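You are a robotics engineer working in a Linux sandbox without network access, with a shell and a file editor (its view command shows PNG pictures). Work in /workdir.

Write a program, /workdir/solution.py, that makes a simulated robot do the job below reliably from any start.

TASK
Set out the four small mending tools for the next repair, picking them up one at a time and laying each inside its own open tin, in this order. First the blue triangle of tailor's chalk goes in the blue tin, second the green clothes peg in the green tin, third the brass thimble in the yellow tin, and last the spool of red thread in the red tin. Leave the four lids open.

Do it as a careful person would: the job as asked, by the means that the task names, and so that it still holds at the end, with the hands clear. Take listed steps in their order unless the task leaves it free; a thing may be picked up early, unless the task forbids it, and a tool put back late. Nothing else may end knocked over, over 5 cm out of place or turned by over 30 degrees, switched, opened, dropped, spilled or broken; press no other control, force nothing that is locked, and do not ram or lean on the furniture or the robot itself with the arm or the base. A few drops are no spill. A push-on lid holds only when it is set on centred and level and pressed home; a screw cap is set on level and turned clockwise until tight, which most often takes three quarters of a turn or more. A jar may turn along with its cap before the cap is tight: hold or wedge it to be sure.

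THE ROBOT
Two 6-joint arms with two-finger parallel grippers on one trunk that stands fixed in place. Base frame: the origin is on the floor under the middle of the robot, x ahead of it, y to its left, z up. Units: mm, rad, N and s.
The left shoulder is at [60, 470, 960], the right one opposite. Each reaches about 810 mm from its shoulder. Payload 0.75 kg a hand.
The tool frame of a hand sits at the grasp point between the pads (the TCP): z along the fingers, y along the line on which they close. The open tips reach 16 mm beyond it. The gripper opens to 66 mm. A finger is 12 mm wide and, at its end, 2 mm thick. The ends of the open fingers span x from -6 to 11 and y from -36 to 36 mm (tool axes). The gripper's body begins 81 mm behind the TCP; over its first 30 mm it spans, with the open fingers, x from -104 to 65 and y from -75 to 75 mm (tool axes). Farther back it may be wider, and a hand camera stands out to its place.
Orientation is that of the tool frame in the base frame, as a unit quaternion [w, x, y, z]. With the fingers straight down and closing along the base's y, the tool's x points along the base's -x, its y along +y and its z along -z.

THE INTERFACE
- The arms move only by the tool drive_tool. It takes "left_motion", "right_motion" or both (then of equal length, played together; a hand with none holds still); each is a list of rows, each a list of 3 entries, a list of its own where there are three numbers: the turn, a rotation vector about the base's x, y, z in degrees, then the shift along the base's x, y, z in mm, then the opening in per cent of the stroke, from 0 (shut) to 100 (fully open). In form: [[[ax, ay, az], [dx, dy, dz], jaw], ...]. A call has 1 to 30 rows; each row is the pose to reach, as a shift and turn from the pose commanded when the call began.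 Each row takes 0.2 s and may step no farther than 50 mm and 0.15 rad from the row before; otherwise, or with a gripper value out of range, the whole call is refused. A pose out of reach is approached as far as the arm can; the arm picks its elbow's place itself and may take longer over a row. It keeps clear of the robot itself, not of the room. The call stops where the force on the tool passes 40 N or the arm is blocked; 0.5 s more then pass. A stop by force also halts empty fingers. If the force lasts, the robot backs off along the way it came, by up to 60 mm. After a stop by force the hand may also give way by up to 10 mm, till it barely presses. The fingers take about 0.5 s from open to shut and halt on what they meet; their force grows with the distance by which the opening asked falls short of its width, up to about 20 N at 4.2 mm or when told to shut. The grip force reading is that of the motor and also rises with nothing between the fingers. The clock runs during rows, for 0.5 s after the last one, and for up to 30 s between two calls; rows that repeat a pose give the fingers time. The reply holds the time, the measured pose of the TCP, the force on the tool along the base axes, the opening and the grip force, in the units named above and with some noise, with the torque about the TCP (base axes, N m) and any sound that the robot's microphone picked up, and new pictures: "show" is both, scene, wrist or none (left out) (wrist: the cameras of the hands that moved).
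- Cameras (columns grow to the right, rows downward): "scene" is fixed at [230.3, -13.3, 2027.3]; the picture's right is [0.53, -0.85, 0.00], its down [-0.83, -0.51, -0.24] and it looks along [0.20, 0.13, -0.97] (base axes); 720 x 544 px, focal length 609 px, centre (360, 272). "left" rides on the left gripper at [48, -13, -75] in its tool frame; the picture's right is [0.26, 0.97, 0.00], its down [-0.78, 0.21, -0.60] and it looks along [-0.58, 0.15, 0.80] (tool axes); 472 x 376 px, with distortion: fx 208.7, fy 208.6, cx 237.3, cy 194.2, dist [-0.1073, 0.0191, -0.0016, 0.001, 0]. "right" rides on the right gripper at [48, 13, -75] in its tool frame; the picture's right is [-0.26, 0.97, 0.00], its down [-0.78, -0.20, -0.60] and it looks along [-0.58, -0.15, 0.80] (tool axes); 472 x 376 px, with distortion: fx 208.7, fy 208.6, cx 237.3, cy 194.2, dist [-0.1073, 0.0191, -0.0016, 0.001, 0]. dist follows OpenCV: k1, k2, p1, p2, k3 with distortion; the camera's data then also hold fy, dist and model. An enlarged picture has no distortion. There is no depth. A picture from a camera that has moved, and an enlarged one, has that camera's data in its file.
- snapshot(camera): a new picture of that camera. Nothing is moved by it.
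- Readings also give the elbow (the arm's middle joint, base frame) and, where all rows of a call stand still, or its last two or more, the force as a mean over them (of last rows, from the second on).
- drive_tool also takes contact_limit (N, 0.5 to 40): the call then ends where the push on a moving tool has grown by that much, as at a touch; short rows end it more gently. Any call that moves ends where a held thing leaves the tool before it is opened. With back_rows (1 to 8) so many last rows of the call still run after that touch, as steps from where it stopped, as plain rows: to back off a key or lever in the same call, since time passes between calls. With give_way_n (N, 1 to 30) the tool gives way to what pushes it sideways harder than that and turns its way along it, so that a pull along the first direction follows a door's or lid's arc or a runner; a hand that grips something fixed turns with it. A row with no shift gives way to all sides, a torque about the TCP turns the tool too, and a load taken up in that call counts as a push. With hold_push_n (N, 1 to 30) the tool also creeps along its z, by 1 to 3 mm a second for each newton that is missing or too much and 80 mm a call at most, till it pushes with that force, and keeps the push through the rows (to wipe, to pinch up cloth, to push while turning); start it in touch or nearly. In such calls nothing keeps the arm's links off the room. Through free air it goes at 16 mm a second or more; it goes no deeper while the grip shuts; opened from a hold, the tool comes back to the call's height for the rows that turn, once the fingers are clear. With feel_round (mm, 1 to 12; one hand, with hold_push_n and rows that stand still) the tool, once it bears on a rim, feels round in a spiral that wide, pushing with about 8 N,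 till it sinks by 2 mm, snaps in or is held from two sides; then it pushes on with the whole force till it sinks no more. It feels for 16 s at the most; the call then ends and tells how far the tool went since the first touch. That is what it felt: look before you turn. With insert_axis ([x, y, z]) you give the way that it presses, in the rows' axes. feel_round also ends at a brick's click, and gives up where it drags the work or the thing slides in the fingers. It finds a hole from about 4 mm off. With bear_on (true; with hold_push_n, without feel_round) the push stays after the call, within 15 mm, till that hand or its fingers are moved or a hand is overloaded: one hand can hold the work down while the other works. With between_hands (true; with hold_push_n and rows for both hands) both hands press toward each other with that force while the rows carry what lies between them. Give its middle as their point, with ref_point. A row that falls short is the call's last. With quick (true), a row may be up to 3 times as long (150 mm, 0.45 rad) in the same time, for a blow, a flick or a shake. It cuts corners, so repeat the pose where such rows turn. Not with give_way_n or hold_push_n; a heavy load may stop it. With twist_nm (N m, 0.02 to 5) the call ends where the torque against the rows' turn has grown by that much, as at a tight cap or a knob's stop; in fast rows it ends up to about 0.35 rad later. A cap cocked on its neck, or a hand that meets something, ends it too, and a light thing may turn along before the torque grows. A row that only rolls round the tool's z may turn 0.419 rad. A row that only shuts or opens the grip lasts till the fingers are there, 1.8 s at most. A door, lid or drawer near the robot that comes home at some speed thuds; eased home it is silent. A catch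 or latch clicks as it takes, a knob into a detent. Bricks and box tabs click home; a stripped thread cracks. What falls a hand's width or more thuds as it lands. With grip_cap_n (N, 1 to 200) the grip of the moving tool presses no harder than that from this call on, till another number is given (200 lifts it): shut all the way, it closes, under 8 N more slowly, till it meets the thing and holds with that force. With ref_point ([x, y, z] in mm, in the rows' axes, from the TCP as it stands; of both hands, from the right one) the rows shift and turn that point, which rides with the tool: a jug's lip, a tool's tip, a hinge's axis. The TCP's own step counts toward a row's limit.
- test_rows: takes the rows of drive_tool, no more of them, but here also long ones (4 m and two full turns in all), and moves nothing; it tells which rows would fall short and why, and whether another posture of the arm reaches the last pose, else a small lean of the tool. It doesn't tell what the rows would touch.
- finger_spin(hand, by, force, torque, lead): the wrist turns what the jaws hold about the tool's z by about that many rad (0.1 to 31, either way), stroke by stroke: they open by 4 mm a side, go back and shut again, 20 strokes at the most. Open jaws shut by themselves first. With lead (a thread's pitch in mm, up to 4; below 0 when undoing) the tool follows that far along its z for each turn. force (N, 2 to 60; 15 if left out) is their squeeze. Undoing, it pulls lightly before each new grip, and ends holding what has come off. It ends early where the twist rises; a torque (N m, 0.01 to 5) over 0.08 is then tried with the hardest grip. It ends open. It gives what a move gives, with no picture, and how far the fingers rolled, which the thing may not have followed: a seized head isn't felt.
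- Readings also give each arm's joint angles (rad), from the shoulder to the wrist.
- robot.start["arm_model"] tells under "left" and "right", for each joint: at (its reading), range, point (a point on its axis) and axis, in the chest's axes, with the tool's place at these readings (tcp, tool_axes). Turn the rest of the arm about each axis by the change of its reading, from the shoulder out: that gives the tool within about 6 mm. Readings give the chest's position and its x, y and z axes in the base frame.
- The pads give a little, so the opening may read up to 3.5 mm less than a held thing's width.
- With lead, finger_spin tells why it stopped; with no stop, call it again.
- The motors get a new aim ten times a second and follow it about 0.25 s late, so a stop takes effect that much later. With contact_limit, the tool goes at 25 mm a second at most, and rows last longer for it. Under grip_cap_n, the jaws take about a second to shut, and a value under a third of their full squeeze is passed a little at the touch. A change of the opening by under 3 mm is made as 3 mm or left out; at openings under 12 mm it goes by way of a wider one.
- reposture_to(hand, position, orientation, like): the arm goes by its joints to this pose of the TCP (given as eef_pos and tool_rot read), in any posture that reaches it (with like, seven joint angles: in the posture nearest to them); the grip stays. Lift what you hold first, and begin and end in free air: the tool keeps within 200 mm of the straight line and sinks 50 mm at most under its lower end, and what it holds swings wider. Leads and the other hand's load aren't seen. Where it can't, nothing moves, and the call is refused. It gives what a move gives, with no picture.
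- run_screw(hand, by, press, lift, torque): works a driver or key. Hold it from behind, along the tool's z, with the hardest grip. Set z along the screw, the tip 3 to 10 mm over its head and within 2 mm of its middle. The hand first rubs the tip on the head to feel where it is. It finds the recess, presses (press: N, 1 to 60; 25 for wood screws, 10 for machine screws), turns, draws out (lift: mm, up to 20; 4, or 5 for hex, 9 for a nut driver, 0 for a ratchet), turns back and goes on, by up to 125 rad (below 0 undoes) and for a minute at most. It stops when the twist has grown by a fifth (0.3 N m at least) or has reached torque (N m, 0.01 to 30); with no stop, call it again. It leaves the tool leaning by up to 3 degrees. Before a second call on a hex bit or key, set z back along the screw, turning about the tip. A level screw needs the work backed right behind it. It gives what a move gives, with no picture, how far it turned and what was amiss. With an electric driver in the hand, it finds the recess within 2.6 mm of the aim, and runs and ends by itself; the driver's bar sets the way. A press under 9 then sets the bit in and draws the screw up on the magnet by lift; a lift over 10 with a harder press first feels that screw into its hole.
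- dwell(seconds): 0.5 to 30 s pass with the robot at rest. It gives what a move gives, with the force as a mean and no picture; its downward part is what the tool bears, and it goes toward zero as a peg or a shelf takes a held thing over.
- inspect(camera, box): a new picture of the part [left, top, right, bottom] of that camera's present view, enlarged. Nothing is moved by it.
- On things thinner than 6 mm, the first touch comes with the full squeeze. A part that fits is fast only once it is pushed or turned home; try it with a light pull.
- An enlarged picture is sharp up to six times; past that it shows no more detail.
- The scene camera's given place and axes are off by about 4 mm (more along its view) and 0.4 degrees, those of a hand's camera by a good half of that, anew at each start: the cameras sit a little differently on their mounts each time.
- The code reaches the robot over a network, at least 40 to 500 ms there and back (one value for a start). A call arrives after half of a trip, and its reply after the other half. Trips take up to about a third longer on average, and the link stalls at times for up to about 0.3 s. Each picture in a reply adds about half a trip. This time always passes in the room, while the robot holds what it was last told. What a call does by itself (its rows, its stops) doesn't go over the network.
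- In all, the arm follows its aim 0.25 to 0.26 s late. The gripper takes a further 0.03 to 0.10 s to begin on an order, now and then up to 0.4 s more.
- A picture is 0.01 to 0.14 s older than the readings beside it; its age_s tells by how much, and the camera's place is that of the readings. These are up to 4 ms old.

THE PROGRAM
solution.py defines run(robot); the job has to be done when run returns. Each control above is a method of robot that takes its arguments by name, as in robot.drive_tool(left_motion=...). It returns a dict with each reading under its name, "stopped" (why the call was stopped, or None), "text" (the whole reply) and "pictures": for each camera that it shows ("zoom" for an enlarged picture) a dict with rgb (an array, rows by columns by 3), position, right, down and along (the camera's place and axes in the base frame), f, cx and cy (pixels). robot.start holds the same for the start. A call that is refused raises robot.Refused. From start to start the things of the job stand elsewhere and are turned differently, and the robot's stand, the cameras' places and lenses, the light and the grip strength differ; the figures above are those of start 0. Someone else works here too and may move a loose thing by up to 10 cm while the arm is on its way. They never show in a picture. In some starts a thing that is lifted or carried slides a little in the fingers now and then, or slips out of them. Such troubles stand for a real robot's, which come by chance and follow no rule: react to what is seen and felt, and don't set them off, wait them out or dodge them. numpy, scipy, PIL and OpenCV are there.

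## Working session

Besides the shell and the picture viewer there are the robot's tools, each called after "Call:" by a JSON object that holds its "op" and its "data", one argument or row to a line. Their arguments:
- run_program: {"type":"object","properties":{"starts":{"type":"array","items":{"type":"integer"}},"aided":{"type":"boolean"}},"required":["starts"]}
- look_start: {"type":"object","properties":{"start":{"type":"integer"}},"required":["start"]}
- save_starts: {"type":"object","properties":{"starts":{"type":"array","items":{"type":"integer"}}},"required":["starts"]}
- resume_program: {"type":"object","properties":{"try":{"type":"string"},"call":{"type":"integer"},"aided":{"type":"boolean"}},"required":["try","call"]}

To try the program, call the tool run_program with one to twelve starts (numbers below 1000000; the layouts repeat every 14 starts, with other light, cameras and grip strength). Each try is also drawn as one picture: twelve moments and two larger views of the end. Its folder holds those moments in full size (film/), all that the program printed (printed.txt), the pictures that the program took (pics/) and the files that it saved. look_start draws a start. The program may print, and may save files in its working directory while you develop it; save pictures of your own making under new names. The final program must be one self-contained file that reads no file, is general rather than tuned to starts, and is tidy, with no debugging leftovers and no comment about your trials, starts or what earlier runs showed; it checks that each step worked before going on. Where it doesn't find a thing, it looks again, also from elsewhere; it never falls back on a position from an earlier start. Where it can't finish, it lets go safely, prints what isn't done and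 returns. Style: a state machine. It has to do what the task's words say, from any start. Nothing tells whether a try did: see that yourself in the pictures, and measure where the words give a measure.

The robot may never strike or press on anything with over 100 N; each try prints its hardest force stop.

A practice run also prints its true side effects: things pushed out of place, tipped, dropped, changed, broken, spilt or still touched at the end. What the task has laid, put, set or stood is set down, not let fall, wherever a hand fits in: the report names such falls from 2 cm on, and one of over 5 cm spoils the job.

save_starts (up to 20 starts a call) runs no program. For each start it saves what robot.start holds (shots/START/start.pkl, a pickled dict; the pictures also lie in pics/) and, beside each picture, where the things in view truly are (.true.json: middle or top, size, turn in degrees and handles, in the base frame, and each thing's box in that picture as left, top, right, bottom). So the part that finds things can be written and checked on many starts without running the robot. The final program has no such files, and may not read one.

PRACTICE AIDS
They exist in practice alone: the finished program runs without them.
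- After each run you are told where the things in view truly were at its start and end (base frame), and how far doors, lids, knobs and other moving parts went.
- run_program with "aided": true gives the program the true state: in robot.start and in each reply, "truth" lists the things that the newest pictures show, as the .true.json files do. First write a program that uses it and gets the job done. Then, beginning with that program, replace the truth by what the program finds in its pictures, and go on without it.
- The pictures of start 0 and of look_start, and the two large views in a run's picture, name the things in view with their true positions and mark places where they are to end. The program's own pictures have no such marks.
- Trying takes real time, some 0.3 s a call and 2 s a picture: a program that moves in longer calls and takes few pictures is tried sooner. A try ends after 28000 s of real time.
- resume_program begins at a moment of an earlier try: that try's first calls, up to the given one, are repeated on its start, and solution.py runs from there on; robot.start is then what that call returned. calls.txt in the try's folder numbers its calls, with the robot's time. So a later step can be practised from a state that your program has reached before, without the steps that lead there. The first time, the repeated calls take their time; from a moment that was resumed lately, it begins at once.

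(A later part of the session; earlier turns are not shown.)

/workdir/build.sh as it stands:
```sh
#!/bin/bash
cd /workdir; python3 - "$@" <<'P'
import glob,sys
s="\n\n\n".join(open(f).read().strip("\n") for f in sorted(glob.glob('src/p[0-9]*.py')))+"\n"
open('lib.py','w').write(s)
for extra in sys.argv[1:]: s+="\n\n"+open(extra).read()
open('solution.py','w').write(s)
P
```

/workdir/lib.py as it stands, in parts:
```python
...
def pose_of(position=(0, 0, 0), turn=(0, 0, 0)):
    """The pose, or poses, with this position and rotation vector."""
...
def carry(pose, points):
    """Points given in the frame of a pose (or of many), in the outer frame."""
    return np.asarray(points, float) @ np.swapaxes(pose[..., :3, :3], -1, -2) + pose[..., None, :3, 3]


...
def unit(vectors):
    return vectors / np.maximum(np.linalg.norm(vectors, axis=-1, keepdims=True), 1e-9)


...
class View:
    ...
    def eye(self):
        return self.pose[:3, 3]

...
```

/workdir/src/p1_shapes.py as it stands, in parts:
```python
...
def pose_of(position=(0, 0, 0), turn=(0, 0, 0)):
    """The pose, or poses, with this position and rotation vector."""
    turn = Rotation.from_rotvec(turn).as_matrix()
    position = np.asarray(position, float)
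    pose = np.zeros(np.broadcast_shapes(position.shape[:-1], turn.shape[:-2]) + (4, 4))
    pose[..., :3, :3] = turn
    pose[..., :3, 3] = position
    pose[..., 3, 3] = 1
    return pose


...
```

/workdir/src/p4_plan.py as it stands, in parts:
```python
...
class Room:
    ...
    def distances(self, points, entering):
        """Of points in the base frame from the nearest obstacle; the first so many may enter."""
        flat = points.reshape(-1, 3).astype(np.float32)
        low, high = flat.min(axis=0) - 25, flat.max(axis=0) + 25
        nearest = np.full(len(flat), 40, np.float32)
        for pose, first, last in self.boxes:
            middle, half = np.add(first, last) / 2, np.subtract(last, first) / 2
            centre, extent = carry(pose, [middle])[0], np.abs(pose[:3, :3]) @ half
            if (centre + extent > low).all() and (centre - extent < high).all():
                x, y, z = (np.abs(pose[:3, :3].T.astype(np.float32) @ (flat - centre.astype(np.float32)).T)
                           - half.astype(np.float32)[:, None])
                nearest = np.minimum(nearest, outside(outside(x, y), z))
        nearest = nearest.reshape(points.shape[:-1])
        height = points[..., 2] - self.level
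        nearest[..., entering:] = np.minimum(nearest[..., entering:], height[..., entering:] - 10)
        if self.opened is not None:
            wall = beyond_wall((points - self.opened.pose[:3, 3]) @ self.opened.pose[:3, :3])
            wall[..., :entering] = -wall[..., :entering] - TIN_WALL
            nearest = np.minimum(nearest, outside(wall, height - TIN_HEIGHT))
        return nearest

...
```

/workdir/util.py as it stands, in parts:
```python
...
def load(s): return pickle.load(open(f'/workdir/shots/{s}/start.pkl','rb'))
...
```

```bash
cd /workdir && cat t_plan.py t_tool.py util.py draw.py exphead.py fing.py; cat runs/004_start9/printed.txt | head -40; ls runs/004_start9
```

```text
from util import load,truth
from lib import *
import time,sys
NM=['tailors chalk','clothes peg','thimble','thread spool']
def sighting(T,k):
    t=T[NM[k]];p=pose_of(t['centre'][:2]+[925],(0,0,t['yaw']*DEG))
    if k==0: p=p@pose_of((0,-6.5,0))
    if k==1: p=p@pose_of((0,-3,0),(0,0,np.pi))
    if k>1: p=pose_of(t['centre'][:2]+[925])
    return Sighting(TOOLS[k],TOOLS[k].shapes[0],p)
def dense(q): return np.vstack([np.linspace(a,b,8) for a,b in zip(q,q[1:])])
def f(q): return '[%.0f %.0f %.0f y%.0f l%.0f,%.0f]'%(*q[:3],*np.degrees(q[3:]))
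if __name__=='__main__':
  for s in map(int,sys.argv[1:]):
    st=load(s);T=truth(s)
    tins=[Tin(c,pose_of(T[c+' hinged tin']['centre'][:2]+[925])) for c in('blue','green','yellow','red')]
    S=[sighting(T,k) for k in range(4)]
    for k,seen in enumerate(S):
        t0=time.time();tin=tins[k]
        limb=Limb(st,'left' if tin.pose[1,3]>=0 else 'right')
        A=Room(925,tins,S[k+1:]);B=Room(925,tins,S[k+1:],tin)
        p=plan_grasp(limb,seen,A,B);g=p.stance(seen);held=inverse(hand_pose(g))@seen.pose;ld=carry(held,seen.shape.points)
        d=set_down_stance(tin,seen.shape,held,p.set_down);o=seen.shape.span+RELEASE_GAP
        up=climb(limb,A,g,p.opening,ld,seen.shape.height+10-seen.shape.grip_height);dn=climb(limb,B,d,o,ld)
        r=[limb.unwound(up[-1])]+route(limb,A,up[-1],dn[-1],seen.shape.width,ld)
        rest=hand_pose(d)@held
        def rep(room,q,o,l):
            P=hand_pose(dense(q));po=limb.posture(P);return 'gap %s D%.0f tw%.0f'%(room.gaps(limb,P,o,l).min(0).round().astype(int),po[0].max(),np.abs(po[3]).max()/DEG)
        print(s,k,'c%.0f'%p.cost,'pit%.0f off%.0f o%.0f yaw%.0f'%(p.pitch/DEG,p.offset,p.opening,wrap(g[3])/DEG),rep(A,up,p.opening,None),'|',len(r),rep(A,r,seen.shape.width,ld),'|',f(d-np.r_[tin.pose[:3,3],0,0,0]),'drop%.0f tilt%.0f'%(max(p.set_down[2],0),np.degrees(np.arccos(min(1,rest[2,2])))),rep(B,dn,o,ld),'%.1fs'%(time.time()-t0))
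from util import load,truth
from draw import *
import time,sys
NM=['tailors chalk','clothes peg','thimble','thread spool']
def truepose(t,k):
    p=pose_of(t['centre'][:2]+[925],(0,0,t['yaw']*DEG))
    return p
if __name__=='__main__':
  ims=[]
  for s in map(int,sys.argv[1:]):
    st=load(s);T=truth(s);v=View(st['pictures']['scene']);t0=time.time();o=[]
    tin,q=find_tin(v,'blue',925);off=tin.pose[:3,3]-T['blue hinged tin']['centre']+[0,0,30]
    tins=[Tin(c,pose_of(T[c+' hinged tin']['centre'][:2]+[925]+off)) for c in('blue','green','yellow','red')]
    v.hide(tin_bodies(tins),3)
    for k,tool in enumerate(TOOLS):
        ev=evidence_of(v,tool);S=spot_tool(v,ev,tool,925,tins[k].pose[:3,3],450)
        if not S: o.append('none');continue
        a=S[0];o.append('%s y%.0f/%.0f s%d m%.2f(%.2f)'%((a.position-off-T[NM[k]]['centre'])[:2].round(),a.yaw/DEG,T[NM[k]]['yaw'],tool.shapes.index(a.shape),a.match,S[1].match if len(S)>1 else 0))
    print(s,' | '.join(o),'%.1fs'%(time.time()-t0))
import json,pickle,numpy as np,cv2
def load(s): return pickle.load(open(f'/workdir/shots/{s}/start.pkl','rb'))
def truth(s):
    out={}
    for c in ('scene','left','right'):
        for t in json.load(open(f'/workdir/shots/{s}/pics/000_{c}.true.json'))['things']:
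            if 'top' in t: out.setdefault(t['name'],dict(centre=[t['top'][0],t['top'][1],955],yaw=t['yaw']))
            else: out[t['name']]=t
    return out
def proj(p,X):
    X=np.atleast_2d(np.array(X,float))
    R=np.array([p['right'],p['down'],p['along']],float)
    c=(X-np.array(p['position']))@R.T
    x=c[:,0]/c[:,2];y=c[:,1]/c[:,2]
    if p.get('dist') is not None:
        k1,k2,p1,p2,k3=p['dist'];r2=x*x+y*y;g=1+k1*r2+k2*r2**2+k3*r2**3
        x,y=x*g+2*p1*x*y+p2*(r2+2*x*x),y*g+p1*(r2+2*y*y)+2*p2*x*y
    return np.c_[p['f']*x+p['cx'],p.get('fy',p['f'])*y+p['cy']]
from lib import *
def show(v,gamma=.8): return (255*np.clip(v.rgb[:,:,::-1]/255,0,1)**gamma).astype(np.uint8).copy()
def dots(im,uv,c=(255,0,255),r=1):
    for u in uv:
        if np.abs(u).max()<3000: cv2.circle(im,(int(u[0]*16),int(u[1]*16)),int(r*16),c,-1,cv2.LINE_AA,4)
def poly(im,o,c=(0,255,255)):
    if o is not None: cv2.polylines(im,[(o*16).astype(np.int32)],True,c,1,cv2.LINE_AA,4)
def sheet(ims,n,f,size=None):
    if size: ims=[cv2.resize(i,size,interpolation=cv2.INTER_AREA) for i in ims]
    ims=list(ims)+[np.zeros_like(ims[0])]*(-len(ims)%n)
    cv2.imwrite(f,np.vstack([np.hstack(ims[i:i+n]) for i in range(0,len(ims),n)]))
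def text(im,t,y=14): cv2.putText(im,t,(3,y),0,.45,(0,255,0),1,cv2.LINE_AA)
import numpy as np, pickle
from scipy.spatial.transform import Rotation as Ro
LOG=[]
DOWN=np.array([[-1,0,0],[0,1,0],[0,0,-1.]])
def ori(yaw,tilt=0):
    return Ro.from_euler('y',-tilt,degrees=True).as_matrix()@Ro.from_euler('z',yaw,degrees=True).as_matrix()@DOWN
def rot(q): return Ro.from_quat(list(q[1:])+[q[0]]).as_matrix()
class Arm:
    def __init__(s,robot,h):
        s.r=robot;s.h=h;s.p=np.array(robot.start[h+'_eef_pos']);s.R=rot(robot.start[h+'_tool_rot']);s.jaw=100
    def go(s,p=None,R=None,jaw=None,step=30,hold=0,tag='',**kw):
        p=s.p if p is None else np.array(p,float);R=s.R if R is None else R
        if jaw is not None:s.jaw=jaw
        rv=Ro.from_matrix(R@s.R.T).as_rotvec();d=p-s.p
        n=int(max(1,np.ceil(np.linalg.norm(d)/step),np.ceil(np.linalg.norm(rv)/0.13)))
        rows=[[list(np.degrees(rv)*k/n),list(d*k/n),s.jaw] for k in range(1,n+1)]
        rows+=[rows[-1]]*hold
        r=s.r.drive_tool(**{s.h+'_motion':rows},**kw)
        s.p=p;s.R=R
        e=np.array(r[s.h+'_eef_pos'])-p;er=np.degrees(Ro.from_matrix(rot(r[s.h+'_tool_rot'])@R.T).as_rotvec())
        print(tag,'t',r['t'],'cmd',p.round(1),'err',e.round(1),er.round(1),'F',r[s.h+'_force'],'op',r[s.h+'_opening'],r[s.h+'_finger_force'],r['stopped'])
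        LOG.append((tag,s.h,p,R,r))
        return r
from util import *
from scipy.spatial.transform import Rotation as Ro
from scipy.optimize import least_squares
from scipy.ndimage import map_coordinates
def rot(q): return Ro.from_quat(list(q[1:])+[q[0]]).as_matrix()
def tool(p,r,h):
    R=rot(r[h+'_tool_rot']);q=dict(p);q['position']=R.T@(p['position']-np.array(r[h+'_eef_pos']))
    for k in('right','down','along'):q[k]=R.T@p[k]
    q['g']=np.log(cv2.GaussianBlur(p['rgb'].astype(np.float32).mean(2),(0,0),.8)+12);q['o']=r[h+'_opening']
    return q
G={}
for s in range(40):
    st=load(s)
    for h in('left','right'):G[s,h]=[tool(st['pictures'][h],st,h)]
for s,f in((10,'002_start10'),(0,'003_start0')):
    for tag,h,pp,R,r in pickle.load(open(f'runs/{f}/log.pkl','rb'))[1]:
        if 'left' in (r.get('pictures') or {}) and r['left_opening']>10: G[s,'left'].append(tool(r['pictures']['left'],r,'left'))
def edges(m,o):
    xa,xb,y0,zt,xi,yi,xo,yo,yt=m;P=[];T=[]
    for s in(1,-1):
        A=np.array([xa,y0,zt]);B=np.array([xb,y0,zt]);I=np.array([xi,yi,-25]);O=np.array([xo,yo,-15]);A2=A+[0,yt,0]
        for a,b,n in((O,A2,10),(A,B,4),(B,I,10)):
            t=(np.arange(n)+.5)[:,None]/n
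            P.append((a+(b-a)*t+[0,o/2,0])*[1,s,1]);T.append(np.tile((b-a)*[1,s,1]/np.linalg.norm(b-a)*s,(n,1)))
    return np.vstack(P),np.vstack(T)
def geo(q,m,d):
    P,T=edges(m,q['o']);u=proj(q,P-d);t=proj(q,P+T-d)-u;t/=np.linalg.norm(t,axis=1)[:,None]
    return u,np.c_[-t[:,1],t[:,0]]
def samp(q,u): return map_coordinates(q['g'],[u[...,1],u[...,0]],order=1,mode='nearest')
m=np.array([10,1,0,16.5,-17,5.5,17,17.5,1.])
grid=np.stack(np.meshgrid(*[np.arange(-6,6.1,1)]*3),-1).reshape(-1,3)
D={}
for it in range(3):
    obs=[]
    for k,qs in G.items():
        sc=0
        for q in qs:
            P,T=edges(m,q['o']);u0,n=geo(q,m,0);u=proj(q,(P[None]-grid[:,None]).reshape(-1,3)).reshape(len(grid),-1,2)
            g=samp(q,u+1.5*n)-samp(q,u-1.5*n);sc=sc+np.tanh(np.abs(g)/.3).mean(1)
        D[k]=grid[np.argmax(sc-.002*(grid**2).sum(1))]
        for q in qs:
            u,n=geo(q,m,D[k]);ts=np.arange(-3,3.01,.1)
            uu=u[:,None]+ts[None,:,None]*n[:,None];g=np.abs(samp(q,uu+n[:,None])-samp(q,uu-n[:,None]));j=g.argmax(1)
            obs.append((k,q,uu[np.arange(len(u)),j],n,(g.max(1)>.12)&(j>0)&(j<len(ts)-1)))
    keys=list(G)
    def res(x):
        d=dict(zip(keys,x[9:].reshape(-1,3)))
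        return np.concatenate([(((proj(q,edges(x[:9],q['o'])[0]-d[k])-u)*n).sum(1)*ok) for k,q,u,n,ok in obs]+[x[9:]/4,[(x[3]-16.5)*3],(x[:9]-m)/5])
    r=least_squares(res,np.r_[m,np.array([D[k] for k in keys]).ravel()],loss='soft_l1',f_scale=.5,max_nfev=6)
    m=r.x[:9];d=r.x[9:].reshape(-1,3);print(m.round(2),np.median(np.abs(r.fun)).round(2),'L',d[::2].mean(0).round(1),d[::2].std(0).round(1),'R',d[1::2].mean(0).round(1),d[1::2].std(0).round(1))
print(np.c_[d[::2],d[1::2]].round(1)[:14])
pos=np.array([G[k][0]['position'] for k in keys]);print('std of total',(pos+d)[::2].std(0),(pos+d)[::2].mean(0),(pos+d)[1::2].mean(0))
q=G[0,'left'][0];u,n=geo(q,m,d[0]);print(u[[0,12,20,24,36,44]].round(),n[[0,12,20,24,36,44]].round(1))
 t 3.9 cmd [ 280.  560. 1170.] err [-1.8  1.9  4.8] [-1.4  0.  -0.2] F [-7.7, -5.2, -9.9] op 66.0 0.0 None
parked t 7.8 cmd [ 280. -560. 1170.] err [-2.   2.   3.6] [0.9 0.3 0.1] F [-9.8, 4.0, -10.1] op 66.0 0.0 None
calls.txt
film.png
log.pkl
printed.txt
solution.py
```

View /workdir/start0/pics/000_scene.png

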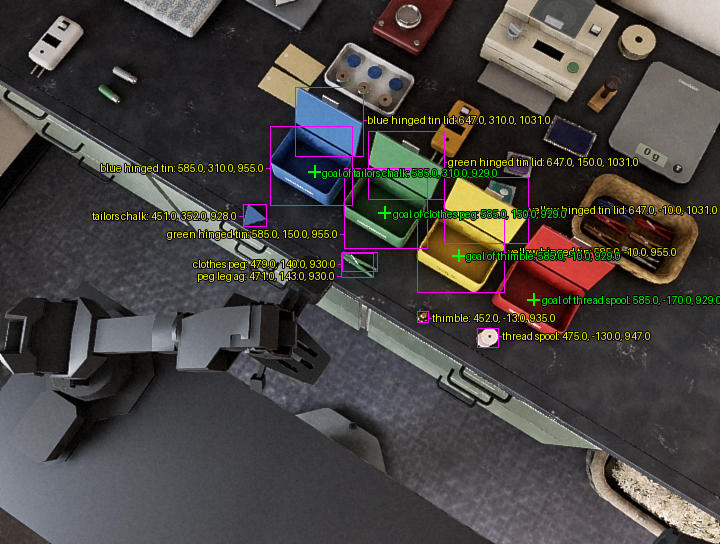

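```bash
cd /workdir && python3 - <<'E'
s=open('src/p1_shapes.py').read()
s=s.replace("""    turn = Rotation.from_rotvec(turn).as_matrix()
""","""    turn = Rotation.from_rotvec(np.reshape(turn, (-1, 3))).as_matrix().reshape(np.shape(turn)[:-1] + (3, 3))
""")
open('src/p1_shapes.py','w').write(s)
E
./build.sh; OMP_NUM_THREADS=1 python3 t_plan.py 0 1 2 3 4 5 6 7 8 9 10 11 12 13
```

```text
0 0 c44 pit5 off0 o61 yaw140 gap [40 40  4] D464 tw153 | 2 gap [16 16 16  4] D580 tw158 | [1 6 6 y-178 l5,-5] drop0 tilt5 gap [12 12 18  4] D580 tw159 0.8s
0 1 c63 pit9 off12 o39 yaw-90 gap [17 40  4] D582 tw51 | 2 gap [25 21 15  4] D581 tw151 | [12 -5 11 y-178 l-16,-13] drop0 tilt17 gap [15 10  5  4] D582 tw151 0.8s
0 2 c118 pit33 off0 o41 yaw-155 gap [40 40  4] D544 tw145 | 2 gap [18 23 16  4] D580 tw145 | [24 16 26 y-172 l24,-37] drop14 tilt19 gap [7 4 9 4] D594 tw145 1.0s
0 3 c42 pit19 off0 o50 yaw151 gap [40 40  4] D579 tw106 | 2 gap [34 37 16  4] D580 tw152 | [12 4 25 y-177 l7,-19] drop0 tilt5 gap [15 15 16  4] D580 tw152 0.8s
1 0 c44 pit6 off0 o61 yaw-152 gap [19 40  4] D578 tw98 | 2 gap [17 16 16  4] D581 tw139 | [2 -0 4 y-180 l0,-6] drop0 tilt0 gap [11 12 18  4] D581 tw139 0.8s
1 1 c69 pit-3 off12 o39 yaw44 gap [40  9  4] D567 tw8 | 2 gap [25 27 15  4] D580 tw134 | [13 3 17 y-181 l12,-10] drop0 tilt18 gap [15 23  6  4] D581 tw136 0.7s
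1 2 c39 pit10 off0 o41 yaw166 gap [40 40  4] D471 tw120 | 2 gap [20 20 16  4] D539 tw145 | [12 -1 9 y-182 l-0,-10] drop0 tilt0 gap [16 18 21  4] D539 tw145 1.0s
1 3 c38 pit2 off0 o50 yaw163 gap [40 37  4] D436 tw137 | 2 gap [36 36 16  4] D511 tw158 | [3 -1 24 y-188 l-0,-2] drop0 tilt0 gap [19 21 25  4] D511 tw158 0.8s
2 0 c44 pit7 off0 o61 yaw28 gap [40 28  4] D520 tw64 | 2 gap [19 15 12  4] D580 tw146 | [4 -3 5 y-181 l-3,-6] drop0 tilt3 gap [12 11 16  4] D580 tw147 0.7s
2 1 c151 pit25 off12 o28 yaw82 gap [40  0  4] D584 tw127 | 3 gap [31 25 15  4] D581 tw151 | [12 -13 23 y-189 l-23,-26] drop11 tilt19 gap [6 9 5 4] D586 tw151 0.9s
2 2 c39 pit10 off0 o41 yaw167 gap [40 40  4] D530 tw121 | 2 gap [20 21 16  4] D580 tw144 | [13 -7 9 y-182 l-0,-10] drop0 tilt0 gap [16 18 20  4] D580 tw144 0.9s
2 3 c37 pit3 off0 o50 yaw164 gap [40 38  4] D488 tw135 | 2 gap [36 36 16  4] D561 tw158 | [3 -3 24 y-184 l-0,-3] drop0 tilt0 gap [20 24 26  4] D561 tw158 0.8s
3 0 c43 pit6 off0 o61 yaw-20 gap [40 40  4] D427 tw21 | 2 gap [16 16 15  4] D485 tw150 | [2 -0 4 y-180 l-0,-6] drop0 tilt0 gap [11 11 18  4] D485 tw150 0.7s
3 1 c50 pit10 off12 o39 yaw-173 gap [40 40  4] D506 tw112 | 2 gap [17 17 16  4] D575 tw134 | [12 -3 5 y-180 l0,-10] drop0 tilt0 gap [14 14  6  4] D575 tw134 0.7s
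3 2 c39 pit9 off0 o41 yaw-171 gap [40 40  4] D538 tw128 | 2 gap [20 21 16  4] D581 tw129 | [12 -4 9 y-182 l-0,-9] drop0 tilt0 gap [16 18 21  4] D581 tw130 1.0s
3 3 c37 pit4 off0 o50 yaw169 gap [40 40  4] D473 tw118 | 2 gap [36 36 16  4] D518 tw145 | [5 -0 24 y-180 l-0,-4] drop0 tilt0 gap [23 23 24  4] D518 tw145 0.8s
4 0 c43 pit6 off0 o61 yaw-136 gap [26 40  4] D463 tw83 | 2 gap [16 16 16  4] D485 tw150 | [2 0 4 y-180 l0,-6] drop0 tilt0 gap [11 11 18  4] D485 tw150 0.8s
4 1 c50 pit10 off12 o39 yaw-154 gap [40 40  4] D516 tw94 | 2 gap [17 17 16  4] D576 tw134 | [12 -3 5 y-180 l0,-10] drop0 tilt0 gap [14 14  6  4] D576 tw134 0.7s
4 2 c39 pit9 off0 o41 yaw166 gap [40 40  4] D550 tw105 | 2 gap [20 21 16  4] D581 tw129 | [12 -4 9 y-182 l-0,-9] drop0 tilt0 gap [16 19 21  4] D581 tw129 1.0s
4 3 c37 pit4 off0 o50 yaw169 gap [40 40  4] D473 tw118 | 2 gap [36 36 16  4] D518 tw145 | [5 -0 24 y-180 l-0,-4] drop0 tilt0 gap [23 23 24  4] D518 tw145 0.8s
5 0 c43 pit6 off0 o61 yaw-47 gap [24 40  4] D433 tw14 | 2 gap [16 16 15  4] D508 tw144 | [2 0 4 y-180 l0,-6] drop0 tilt0 gap [11 11 18  4] D508 tw144 0.7s
5 1 c51 pit10 off12 o39 yaw-90 gap [17 40  4] D581 tw32 | 2 gap [18 17 15  4] D581 tw131 | [12 4 5 y-180 l0,-10] drop0 tilt0 gap [14 14  6  4] D581 tw131 0.8s
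5 2 c39 pit10 off0 o41 yaw167 gap [40 40  4] D512 tw107 | 2 gap [20 20 16  4] D563 tw132 | [12 -0 9 y-183 l-0,-10] drop0 tilt0 gap [15 19 21  4] D563 tw132 1.0s
5 3 c37 pit4 off0 o50 yaw169 gap [40 40  4] D444 tw124 | 2 gap [36 36 16  4] D496 tw151 | [5 -0 24 y-180 l-0,-4] drop0 tilt0 gap [23 23 24  4] D496 tw151 0.8s
6 0 c43 pit6 off0 o61 yaw155 gap [40 29  4] D442 tw157 | 2 gap [16 16 16  4] D535 tw157 | [2 0 5 y-180 l-0,-5] drop0 tilt0 gap [12 11 18  4] D535 tw138 0.7s
6 1 c117 pit3 off12 o28 yaw74 gap [40  0  4] D587 tw135 | 2 gap [22 23 15  4] D584 tw134 | [13 -5 12 y-179 l-13,-11] drop0 tilt15 gap [19 13  6  4] D581 tw129 0.8s
6 2 c39 pit10 off0 o41 yaw166 gap [40 40  4] D477 tw110 | 2 gap [20 20 16  4] D530 tw136 | [12 -5 9 y-183 l-1,-10] drop0 tilt0 gap [15 19 21  4] D530 tw136 1.0s
6 3 c37 pit4 off0 o50 yaw168 gap [40 40  4] D419 tw130 | 2 gap [36 36 16  4] D479 tw157 | [4 -1 24 y-181 l-0,-4] drop0 tilt0 gap [22 23 24  4] D479 tw157 0.8s
7 0 c43 pit5 off0 o61 yaw-176 gap [38 40  4] D472 tw134 | 2 gap [16 16 16  4] D545 tw148 | [2 0 4 y-180 l0,-6] drop0 tilt0 gap [11 11 18  4] D545 tw148 0.8s
7 1 c58 pit6 off12 o39 yaw-90 gap [17 40  4] D581 tw36 | 2 gap [24 21 15  4] D581 tw136 | [12 -3 10 y-179 l-12,-11] drop0 tilt13 gap [18 13  5  4] D581 tw136 0.7s
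7 2 c39 pit10 off0 o41 yaw167 gap [40 40  4] D536 tw113 | 2 gap [20 21 16  4] D581 tw136 | [12 -2 9 y-182 l-0,-9] drop0 tilt0 gap [16 19 21  4] D581 tw136 1.0s
7 3 c37 pit4 off0 o50 yaw-180 gap [39 39  4] D481 tw142 | 2 gap [36 36 16  4] D533 tw154 | [4 -0 24 y-180 l-0,-4] drop0 tilt0 gap [23 23 24  4] D533 tw154 0.8s
8 0 c44 pit6 off0 o61 yaw-168 gap [20 40  4] D454 tw132 | 2 gap [16 16 16  4] D545 tw149 | [2 -0 5 y-180 l-0,-6] drop0 tilt0 gap [11 12 18  4] D545 tw149 0.7s
8 1 c58 pit6 off12 o39 yaw-90 gap [17 40  4] D581 tw36 | 2 gap [24 21 15  4] D580 tw136 | [12 -3 10 y-179 l-12,-11] drop0 tilt13 gap [18 13  5  4] D581 tw136 0.7s
8 2 c39 pit9 off0 o41 yaw8 gap [40 40  4] D550 tw40 | 2 gap [20 21 15  4] D581 tw137 | [12 -4 9 y-182 l-0,-9] drop0 tilt0 gap [16 18 21  4] D581 tw137 1.1s
8 3 c37 pit4 off0 o50 yaw169 gap [40 40  4] D473 tw129 | 2 gap [36 36 16  4] D533 tw154 | [5 -0 24 y-180 l-0,-4] drop0 tilt0 gap [23 23 24  4] D533 tw154 0.8s
9 0 c43 pit5 off0 o61 yaw169 gap [40 40  4] D435 tw126 | 2 gap [16 16 16  4] D476 tw138 | [2 1 4 y-179 l0,-5] drop0 tilt0 gap [12 11 18  4] D476 tw138 0.8s
9 1 c51 pit10 off12 o39 yaw-90 gap [17 40  4] D568 tw26 | 2 gap [17 18 15  4] D578 tw127 | [12 2 5 y-180 l-0,-10] drop0 tilt0 gap [14 14  6  4] D578 tw127 0.8s
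9 2 c39 pit10 off0 o41 yaw166 gap [40 40  4] D492 tw100 | 2 gap [20 20 16  4] D532 tw128 | [12 -3 9 y-183 l-0,-10] drop0 tilt0 gap [16 19 21  4] D532 tw128 1.0s
9 3 c37 pit4 off0 o50 yaw176 gap [40 39  4] D422 tw126 | 2 gap [36 36 16  4] D461 tw147 | [4 -0 24 y-180 l-0,-4] drop0 tilt0 gap [23 23 24  4] D461 tw147 0.8s
10 0 c43 pit5 off0 o61 yaw-170 gap [40 40  4] D437 tw131 | 2 gap [16 16 16  4] D545 tw146 | [2 1 4 y-179 l0,-5] drop0 tilt0 gap [12 11 18  4] D545 tw146 0.7s
10 1 c55 pit8 off12 o39 yaw-86 gap [27 40  4] D581 tw31 | 2 gap [24 20 15  4] D581 tw137 | [12 -2 9 y-179 l-11,-11] drop0 tilt12 gap [17 13  5  4] D581 tw137 0.8s
10 2 c39 pit9 off0 o41 yaw-171 gap [40 40  4] D526 tw135 | 2 gap [20 21 16  4] D580 tw137 | [12 -2 9 y-182 l-0,-9] drop0 tilt0 gap [16 18 21  4] D580 tw137 1.0s
10 3 c37 pit4 off0 o50 yaw169 gap [40 40  4] D473 tw129 | 2 gap [36 36 16  4] D533 tw154 | [5 -0 24 y-180 l-0,-4] drop0 tilt0 gap [23 23 24  4] D533 tw154 0.8s
11 0 c43 pit5 off0 o61 yaw-174 gap [24 40  4] D394 tw143 | 2 gap [16 16 16  4] D484 tw147 | [2 0 5 y-180 l-0,-5] drop0 tilt0 gap [12 11 18  4] D484 tw148 0.7s
11 1 c50 pit10 off12 o39 yaw87 gap [40 35  4] D496 tw140 | 3 gap [18 18 16  4] D575 tw140 | [12 -3 5 y-180 l0,-10] drop0 tilt0 gap [14 14  6  4] D575 tw135 1.0s
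11 2 c39 pit10 off0 o41 yaw166 gap [40 40  4] D550 tw104 | 2 gap [20 21 16  4] D580 tw130 | [12 -4 9 y-183 l-1,-10] drop0 tilt0 gap [16 19 21  4] D580 tw130 1.0s
11 3 c37 pit4 off0 o50 yaw169 gap [40 40  4] D473 tw118 | 2 gap [36 36 16  4] D518 tw145 | [5 -0 24 y-180 l-0,-4] drop0 tilt0 gap [23 23 24  4] D518 tw145 0.8s
12 0 c43 pit6 off0 o61 yaw-50 gap [31 40  4] D446 tw10 | 2 gap [16 16 15  4] D537 tw139 | [2 0 4 y-180 l-0,-6] drop0 tilt0 gap [11 11 18  4] D537 tw139 0.7s
12 1 c64 pit1 off2 o39 yaw-61 gap [31 40  4] D581 tw2 | 2 gap [23 18 14  4] D580 tw134 | [-2 -5 8 y-184 l-15,-4] drop0 tilt15 gap [11  9  5  4] D582 tw134 0.8s
12 2 c39 pit10 off0 o41 yaw166 gap [40 40  4] D476 tw110 | 2 gap [20 20 16  4] D530 tw136 | [12 -5 9 y-183 l-1,-10] drop0 tilt0 gap [15 19 21  4] D530 tw136 1.0s
12 3 c37 pit4 off0 o50 yaw168 gap [40 40  4] D419 tw130 | 2 gap [36 36 16  4] D478 tw157 | [4 -1 24 y-181 l-0,-4] drop0 tilt0 gap [22 23 24  4] D478 tw157 0.8s
13 0 c43 pit6 off0 o61 yaw171 gap [38 26  4] D404 tw153 | 2 gap [16 16 16  4] D485 tw153 | [2 0 4 y-180 l-0,-6] drop0 tilt0 gap [12 11 18  4] D485 tw148 0.7s
13 1 c51 pit10 off12 o39 yaw-90 gap [17 40  4] D551 tw34 | 2 gap [17 18 15  4] D576 tw134 | [12 -2 5 y-180 l0,-10] drop0 tilt0 gap [14 14  6  4] D576 tw134 0.8s
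13 2 c39 pit9 off0 o41 yaw165 gap [40 40  4] D551 tw103 | 2 gap [20 21 16  4] D580 tw129 | [12 -2 9 y-183 l-0,-9] drop0 tilt0 gap [15 19 21  4] D580 tw129 1.0s
13 3 c37 pit4 off0 o50 yaw169 gap [40 40  4] D473 tw118 | 2 gap [36 36 16  4] D518 tw145 | [5 -0 24 y-180 l-0,-4] drop0 tilt0 gap [23 23 24  4] D518 tw145 0.8s
```

```bash
cd /workdir && python3 - <<'E'
s=open('src/p4_plan.py').read()
s=s.replace("nearest = np.full(len(flat), 40, np.float32)","nearest = np.full(len(flat), 80, np.float32)")
s=s.replace("flat.min(axis=0) - 25, flat.max(axis=0) + 25","flat.min(axis=0) - 40, flat.max(axis=0) + 40")
open('src/p4_plan.py','w').write(s)
E
./build.sh; OMP_NUM_THREADS=1 python3 t_plan.py 0 1 2 3 4 5 6 7 8 9 10 11 12 13 | awk '{c=substr($3,2)+0; if (c>27 || $1==3) print}'
```

```text
0 1 c30 pit8 off12 o39 yaw-90 gap [17 80 26] D580 tw51 | 2 gap [26 23 15 44] D580 tw149 | [13 -2 13 y-181 l-13,-16] drop0 tilt15 gap [13 10  6 13] D581 tw152 1.1s
0 2 c98 pit32 off0 o41 yaw-154 gap [52 80 32] D546 tw146 | 2 gap [18 23 16 44] D580 tw146 | [23 15 26 y-172 l24,-37] drop15 tilt19 gap [7 3 9 5] D595 tw146 1.3s
1 1 c36 pit-3 off12 o39 yaw44 gap [59  9 30] D568 tw8 | 2 gap [26 28 15 44] D580 tw132 | [13 -3 20 y-181 l7,-14] drop0 tilt19 gap [15 19  6 14] D580 tw133 1.0s
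2 1 c129 pit24 off12 o28 yaw82 gap [63  1  8] D588 tw127 | 3 gap [34 29 16 44] D581 tw157 | [12 -20 24 y-191 l-25,-25] drop9 tilt20 gap [ 6 11  6  9] D587 tw158 1.2s
3 0 c14 pit11 off0 o61 yaw-140 gap [80 80 44] D398 tw88 | 2 gap [16 22 17 40] D481 tw141 | [6 12 8 y-176 l9,-10] drop0 tilt8 gap [12 10 12 11] D481 tw141 0.9s
3 1 c20 pit14 off12 o39 yaw-173 gap [80 80 44] D501 tw110 | 2 gap [17 19 16 38] D565 tw131 | [12 18 7 y-177 l8,-14] drop0 tilt8 gap [13 12  6 12] D565 tw131 0.9s
3 2 c7 pit15 off0 o41 yaw-175 gap [80 80 44] D527 tw120 | 2 gap [21 20 16 44] D580 tw124 | [16 -11 10 y-185 l-8,-15] drop0 tilt6 gap [12 17 17 13] D580 tw124 1.3s
3 3 c2 pit13 off0 o50 yaw167 gap [80 80 44] D459 tw111 | 2 gap [35 35 16 44] D496 tw140 | [8 -1 24 y-182 l-0,-13] drop0 tilt0 gap [17 19 20 18] D496 tw140 0.9s
6 1 c86 pit3 off12 o28 yaw74 gap [59  0 28] D587 tw134 | 2 gap [25 25 15 44] D585 tw134 | [13 4 15 y-179 l-8,-15] drop0 tilt14 gap [16 11  6 13] D581 tw126 1.0s
12 1 c37 pit1 off2 o39 yaw-61 gap [31 80 32] D580 tw2 | 2 gap [24 20 15 39] D580 tw128 | [-1 2 13 y-182 l-11,-7] drop4 tilt12 gap [11  8  6 11] D581 tw131 0.9s
```

```bash
cd /workdir && cat > lagfit.py <<'E'
import pickle,sys
from lib import *
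def chain(model,q):
    T=np.eye(4);P=[];A=[]
    for at,p,a,x in zip(model['at'],model['point'],model['axis'],q):
        p=np.array(p,float);a=np.array(a,float)
        P.append(carry(T,[p])[0]);A.append(T[:3,:3]@a)
        T=T@pose_of(p,unit(a)*(x-at))@pose_of(-p)
    tcp=carry(T,[model['tcp']])[0]
    J=np.array([np.r_[np.cross(a,tcp-p),a] for p,a in zip(P,A)]).T
    return tcp,J
def rot(q): return Rotation.from_quat(list(q[1:])+[q[0]]).as_matrix()
if __name__=='__main__':
  np.set_printoptions(linewidth=200,suppress=True)
  for f in sys.argv[1:]:
    st,L=pickle.load(open(f,'rb'));m=st['arm_model']['left'];print({k:np.round(v,2).tolist() for k,v in m.items() if k in('axis','range')})
    q0=np.array(st['left_joint angles'])
    for tag,h,p,R,r in L:
        if h!='left':continue
        q=np.array(r['left_joint angles']);tcp,J=chain(m,q);J=np.delete(J,2,1)
        e=np.r_[p-r['left_eef_pos'],Rotation.from_matrix(R@rot(r['left_tool_rot']).T).as_rotvec()]
        print('%-8s'%tag,e[:3].round(1),'dq',(np.delete(q-q0,2)*1000).round().astype(int),'lag',(np.linalg.solve(J,e)*1000).round().astype(int),'fk',(tcp+st['chest position']-r['left_eef_pos']).round(),r['stopped'] and 'STOP' or '');q0=q
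E
python3 lagfit.py runs/002_start10/log.pkl runs/003_start0/log.pkl
```

```text
{'range': [[-3.05, 3.05], [-1.82, 1.22], [0.0, 0.0], [0.03, 3.11], [-3.05, 3.05], [-1.83, 2.2], [-3.05, 3.05]], 'axis': [[0.0, 0.0, -1.0], [0.87, 0.5, 0.0], [0.0, 0.0, 0.0], [0.87, 0.5, 0.0], [-0.41, 0.72, -0.55], [0.87, 0.5, -0.0], [0.01, -0.01, 1.0]]}
hi       [-0.6 -0.3  6.5] dq [-468 -396  862    5 -457 -466] lag [  4 -13  -6  -4  -2   5] fk [0. 0. 0.] 
mid      [-0.4 -1.8  5.6] dq [  -4   -9  208    0 -199   -5] lag [  8 -14  -1  -5  -7   8] fk [0. 1. 0.] 
lo       [ 0.6 -2.5 -3.2] dq [   0   -2  108    0 -124    0] lag [  8   6   3  -7 -12  10] fk [ 0.  1. -0.] 
lo30     [ 1.2 -3.4  0. ] dq [  4   0  10  -5  -9 525] lag [ 6  7 -9  0 -1  8] fk [ 0. -0.  0.] 
lo-30    [ 3.1 -3.2 -0.1] dq [   -7    -2     2    17     7 -1044] lag [ 13   7  -9 -19  -9   4] fk [-0.  0.  0.] 
lot20    [ 1.  -2.4  3. ] dq [ 119 -157  231 -253 -331  716] lag [ 14  -1  -5 -23  -1  30] fk [-0.  1. -0.] 
lo       [ 5.  -4.1 -3.7] dq [-112  133 -213  245  312 -194] lag [  6  32 -27  -8   9   7] fk [-0. -0.  0.] 
small    [ 4.6 -4.2 -4.2] dq [ -5   7 -11   0   5  -7] lag [  7  30 -23  -9   5   9] fk [ 0. -0.  0.] 
small    [ 4.1 -4.4 -3.7] dq [-4  7 -7  0  0 -3] lag [  9  29 -23  -9   7  10] fk [ 0. -0.  0.] 
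small    [ 4.  -4.1 -4.2] dq [-3  5 -9  0  4 -2] lag [  8  29 -21  -9   5  10] fk [0. 0. 1.] 
small    [ 3.9 -3.7 -4.3] dq [-2  7 -8  0  2 -2] lag [  7  28 -20  -9   5   9] fk [0. 0. 0.] 
small    [ 1.8 -3.7 -4.4] dq [0 0 0 0 0 0] lag [ 11  22 -13  -9   3  12] fk [-0.  0.  0.] 
small    [ 0.2 -3.2 -4.3] dq [2 0 0 0 0 0] lag [12 17 -6 -9  2 13] fk [-0. -0.  0.] 
small    [-0.7 -2.9 -3.1] dq [1 0 3 0 0 4] lag [13 10 -2 -9  0 14] fk [0. 0. 1.] 
small    [-0.5 -3.9 -0.3] dq [ 2  0 11  0  0  0] lag [15  6 -7 -9  1 16] fk [-0.  0.  0.] 
small    [ 0.7 -2.6  1.2] dq [ 0  0  5  0 -2  0] lag [ 9  3 -8 -8  0 11] fk [0. 0. 0.] 
small    [ 1.  -1.6  2.8] dq [-3  0  5  0 -2 -2] lag [ 7  0 -9 -9  3  9] fk [0. 0. 0.] 
small    [ 1.2 -1.8  4.1] dq [-4  0  5  0 -2 -4] lag [ 7 -5 -8 -9 -1  9] fk [ 0. -0.  0.] 
small    [ 0.3 -1.4  4.1] dq [-5  0  0  1  0 -6] lag [  8  -8  -5 -10   0  11] fk [ 0. -0.  0.] 
small    [ 0.4 -3.5  4.1] dq [ 0 -2  2  0  2  0] lag [ 13  -4 -10 -10   1  15] fk [-0.  0.  0.] 
small    [ 1.1 -4.7  4. ] dq [3 0 0 0 0 3] lag [ 15   0 -14 -10   1  17] fk [-0.  0.  0.] 
small    [ 2.2 -4.9  4. ] dq [ 6  0 -2  0  0  5] lag [ 14   4 -18 -10   2  16] fk [ 0. -0.  1.] 
small    [ 2.1 -5.7  2.7] dq [ 3  0 -3  0  2  4] lag [ 16   8 -19 -11   1  18] fk [-0. -0.  0.] 
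970      [  1.5  -2.8 -10.4] dq [  4   4  54   0 -84   3] lag [ 10  29  -1 -10 -10  12] fk [0. 0. 0.] 
step     [ 1.7 -2.7 -9.2] dq [  1   2  14   0 -19   0] lag [  9  29  -4 -10  -6  12] fk [0. 0. 1.] 
step     [ 2.  -3.  -9.4] dq [ 0  1  9  0 -7  0] lag [  9  30  -6 -10  -7  12] fk [-0.  0.  0.] 
step     [ 1.9 -3.1 -9.1] dq [  0   4   7   0 -12   0] lag [ 10  30  -7 -10  -6  13] fk [-0.  0.  0.] 
step     [ 2.3 -3.  -9.1] dq [  0   2   8   0 -11   0] lag [  9  31  -8 -10  -5  12] fk [0. 0. 0.] 
step     [ 1.8 -3.3 -9.3] dq [-1  3  6  0 -9  0] lag [ 10  31  -7 -10  -6  13] fk [0. 0. 0.] 
step     [ 1.9 -3.2 -9. ] dq [  0   5   5   0 -10   0] lag [ 10  31  -8 -10  -5  13] fk [ 1. -0.  0.] 
step     [ 1.9 -3.5 -8.9] dq [  0   2  10   0 -11   0] lag [ 11  32  -9 -10  -4  14] fk [-0.  0. -0.] 
step     [ 2.  -3.2 -9. ] dq [ 0  4  4  0 -6  0] lag [ 10  32  -9 -10  -5  13] fk [0. 0. 0.] 
step     [ 1.6 -3.1 -9.1] dq [  0   5   5   0 -11   0] lag [ 10  31  -8 -10  -5  14] fk [ 0.  0. -0.] 
step     [ 2.1 -3.3 -9.1] dq [  0   0   9   0 -10   0] lag [ 10  33 -10 -11  -5  14] fk [0. 0. 0.] 
step     [ 1.6 -3.1 -9.6] dq [ 0  5  3  0 -9  0] lag [ 10  32  -7 -11  -7  14] fk [0. 0. 0.] 
step     [ 1.1 -2.8 -9.6] dq [ 0  5  4  0 -7  0] lag [ 10  30  -5 -11  -7  14] fk [-0.  0.  0.] 
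step     [  1.1  -3.1 -11.8] dq [ 0  0  3  0 -5  0] lag [ 11  34  -1 -11 -14  15] fk [-0.  0.  0.] 
step     [  1.1  -3.1 -14.8] dq [ 0 -3  4  0 -7  0] lag [  9  40   1  -7 -18  12] fk [0. 0. 0.] 
step     [  1.   -3.2 -17.9] dq [ 0 -2  3 -1 -6  0] lag [ 11  48   2 -10 -20  13] fk [ 0. -0.  0.] 
up       [ 4.6 -5.1  9.3] dq [  0  -5 -78   1 140   0] lag [  9  -6 -26  -9   3  12] fk [0. 0. 0.] 
touch    [  2.9  -4.1 -51.7] dq [ 1 -2 -2 -1 -7  0] lag [  10   53  112   -9 -183   11] fk [-0. -0.  0.] STOP
zero     [  1.5  -3.1 -50.2] dq [  0   0   5   0 -16   0] lag [  10   55  105   -9 -166   11] fk [-0.  0.  0.] 
up60     [  2.1  -3.1 -39.3] dq [   0  -23 -138    0  184    0] lag [   9   12  117   -8 -157   10] fk [-0.  0.  0.] 
half     [  2.1  -3.2 -41.3] dq [ 0 -1 -7  0  7  0] lag [   9   12  124   -8 -163   10] fk [0. 0. 1.] 
shut     [  1.9  -3.1 -42.3] dq [ 0  0 -1  0  0  0] lag [   9   13  126   -9 -164   11] fk [ 0.  0. -0.] Traceback (most recent call last):
  File "/workdir/lagfit.py", line 20, in <module>
    q=np.array(r['left_joint angles']);tcp,J=chain(m,q);J=np.delete(J,2,1)
               ~^^^^^^^^^^^^^^^^^^^^^
KeyError: 'left_joint angles'
```

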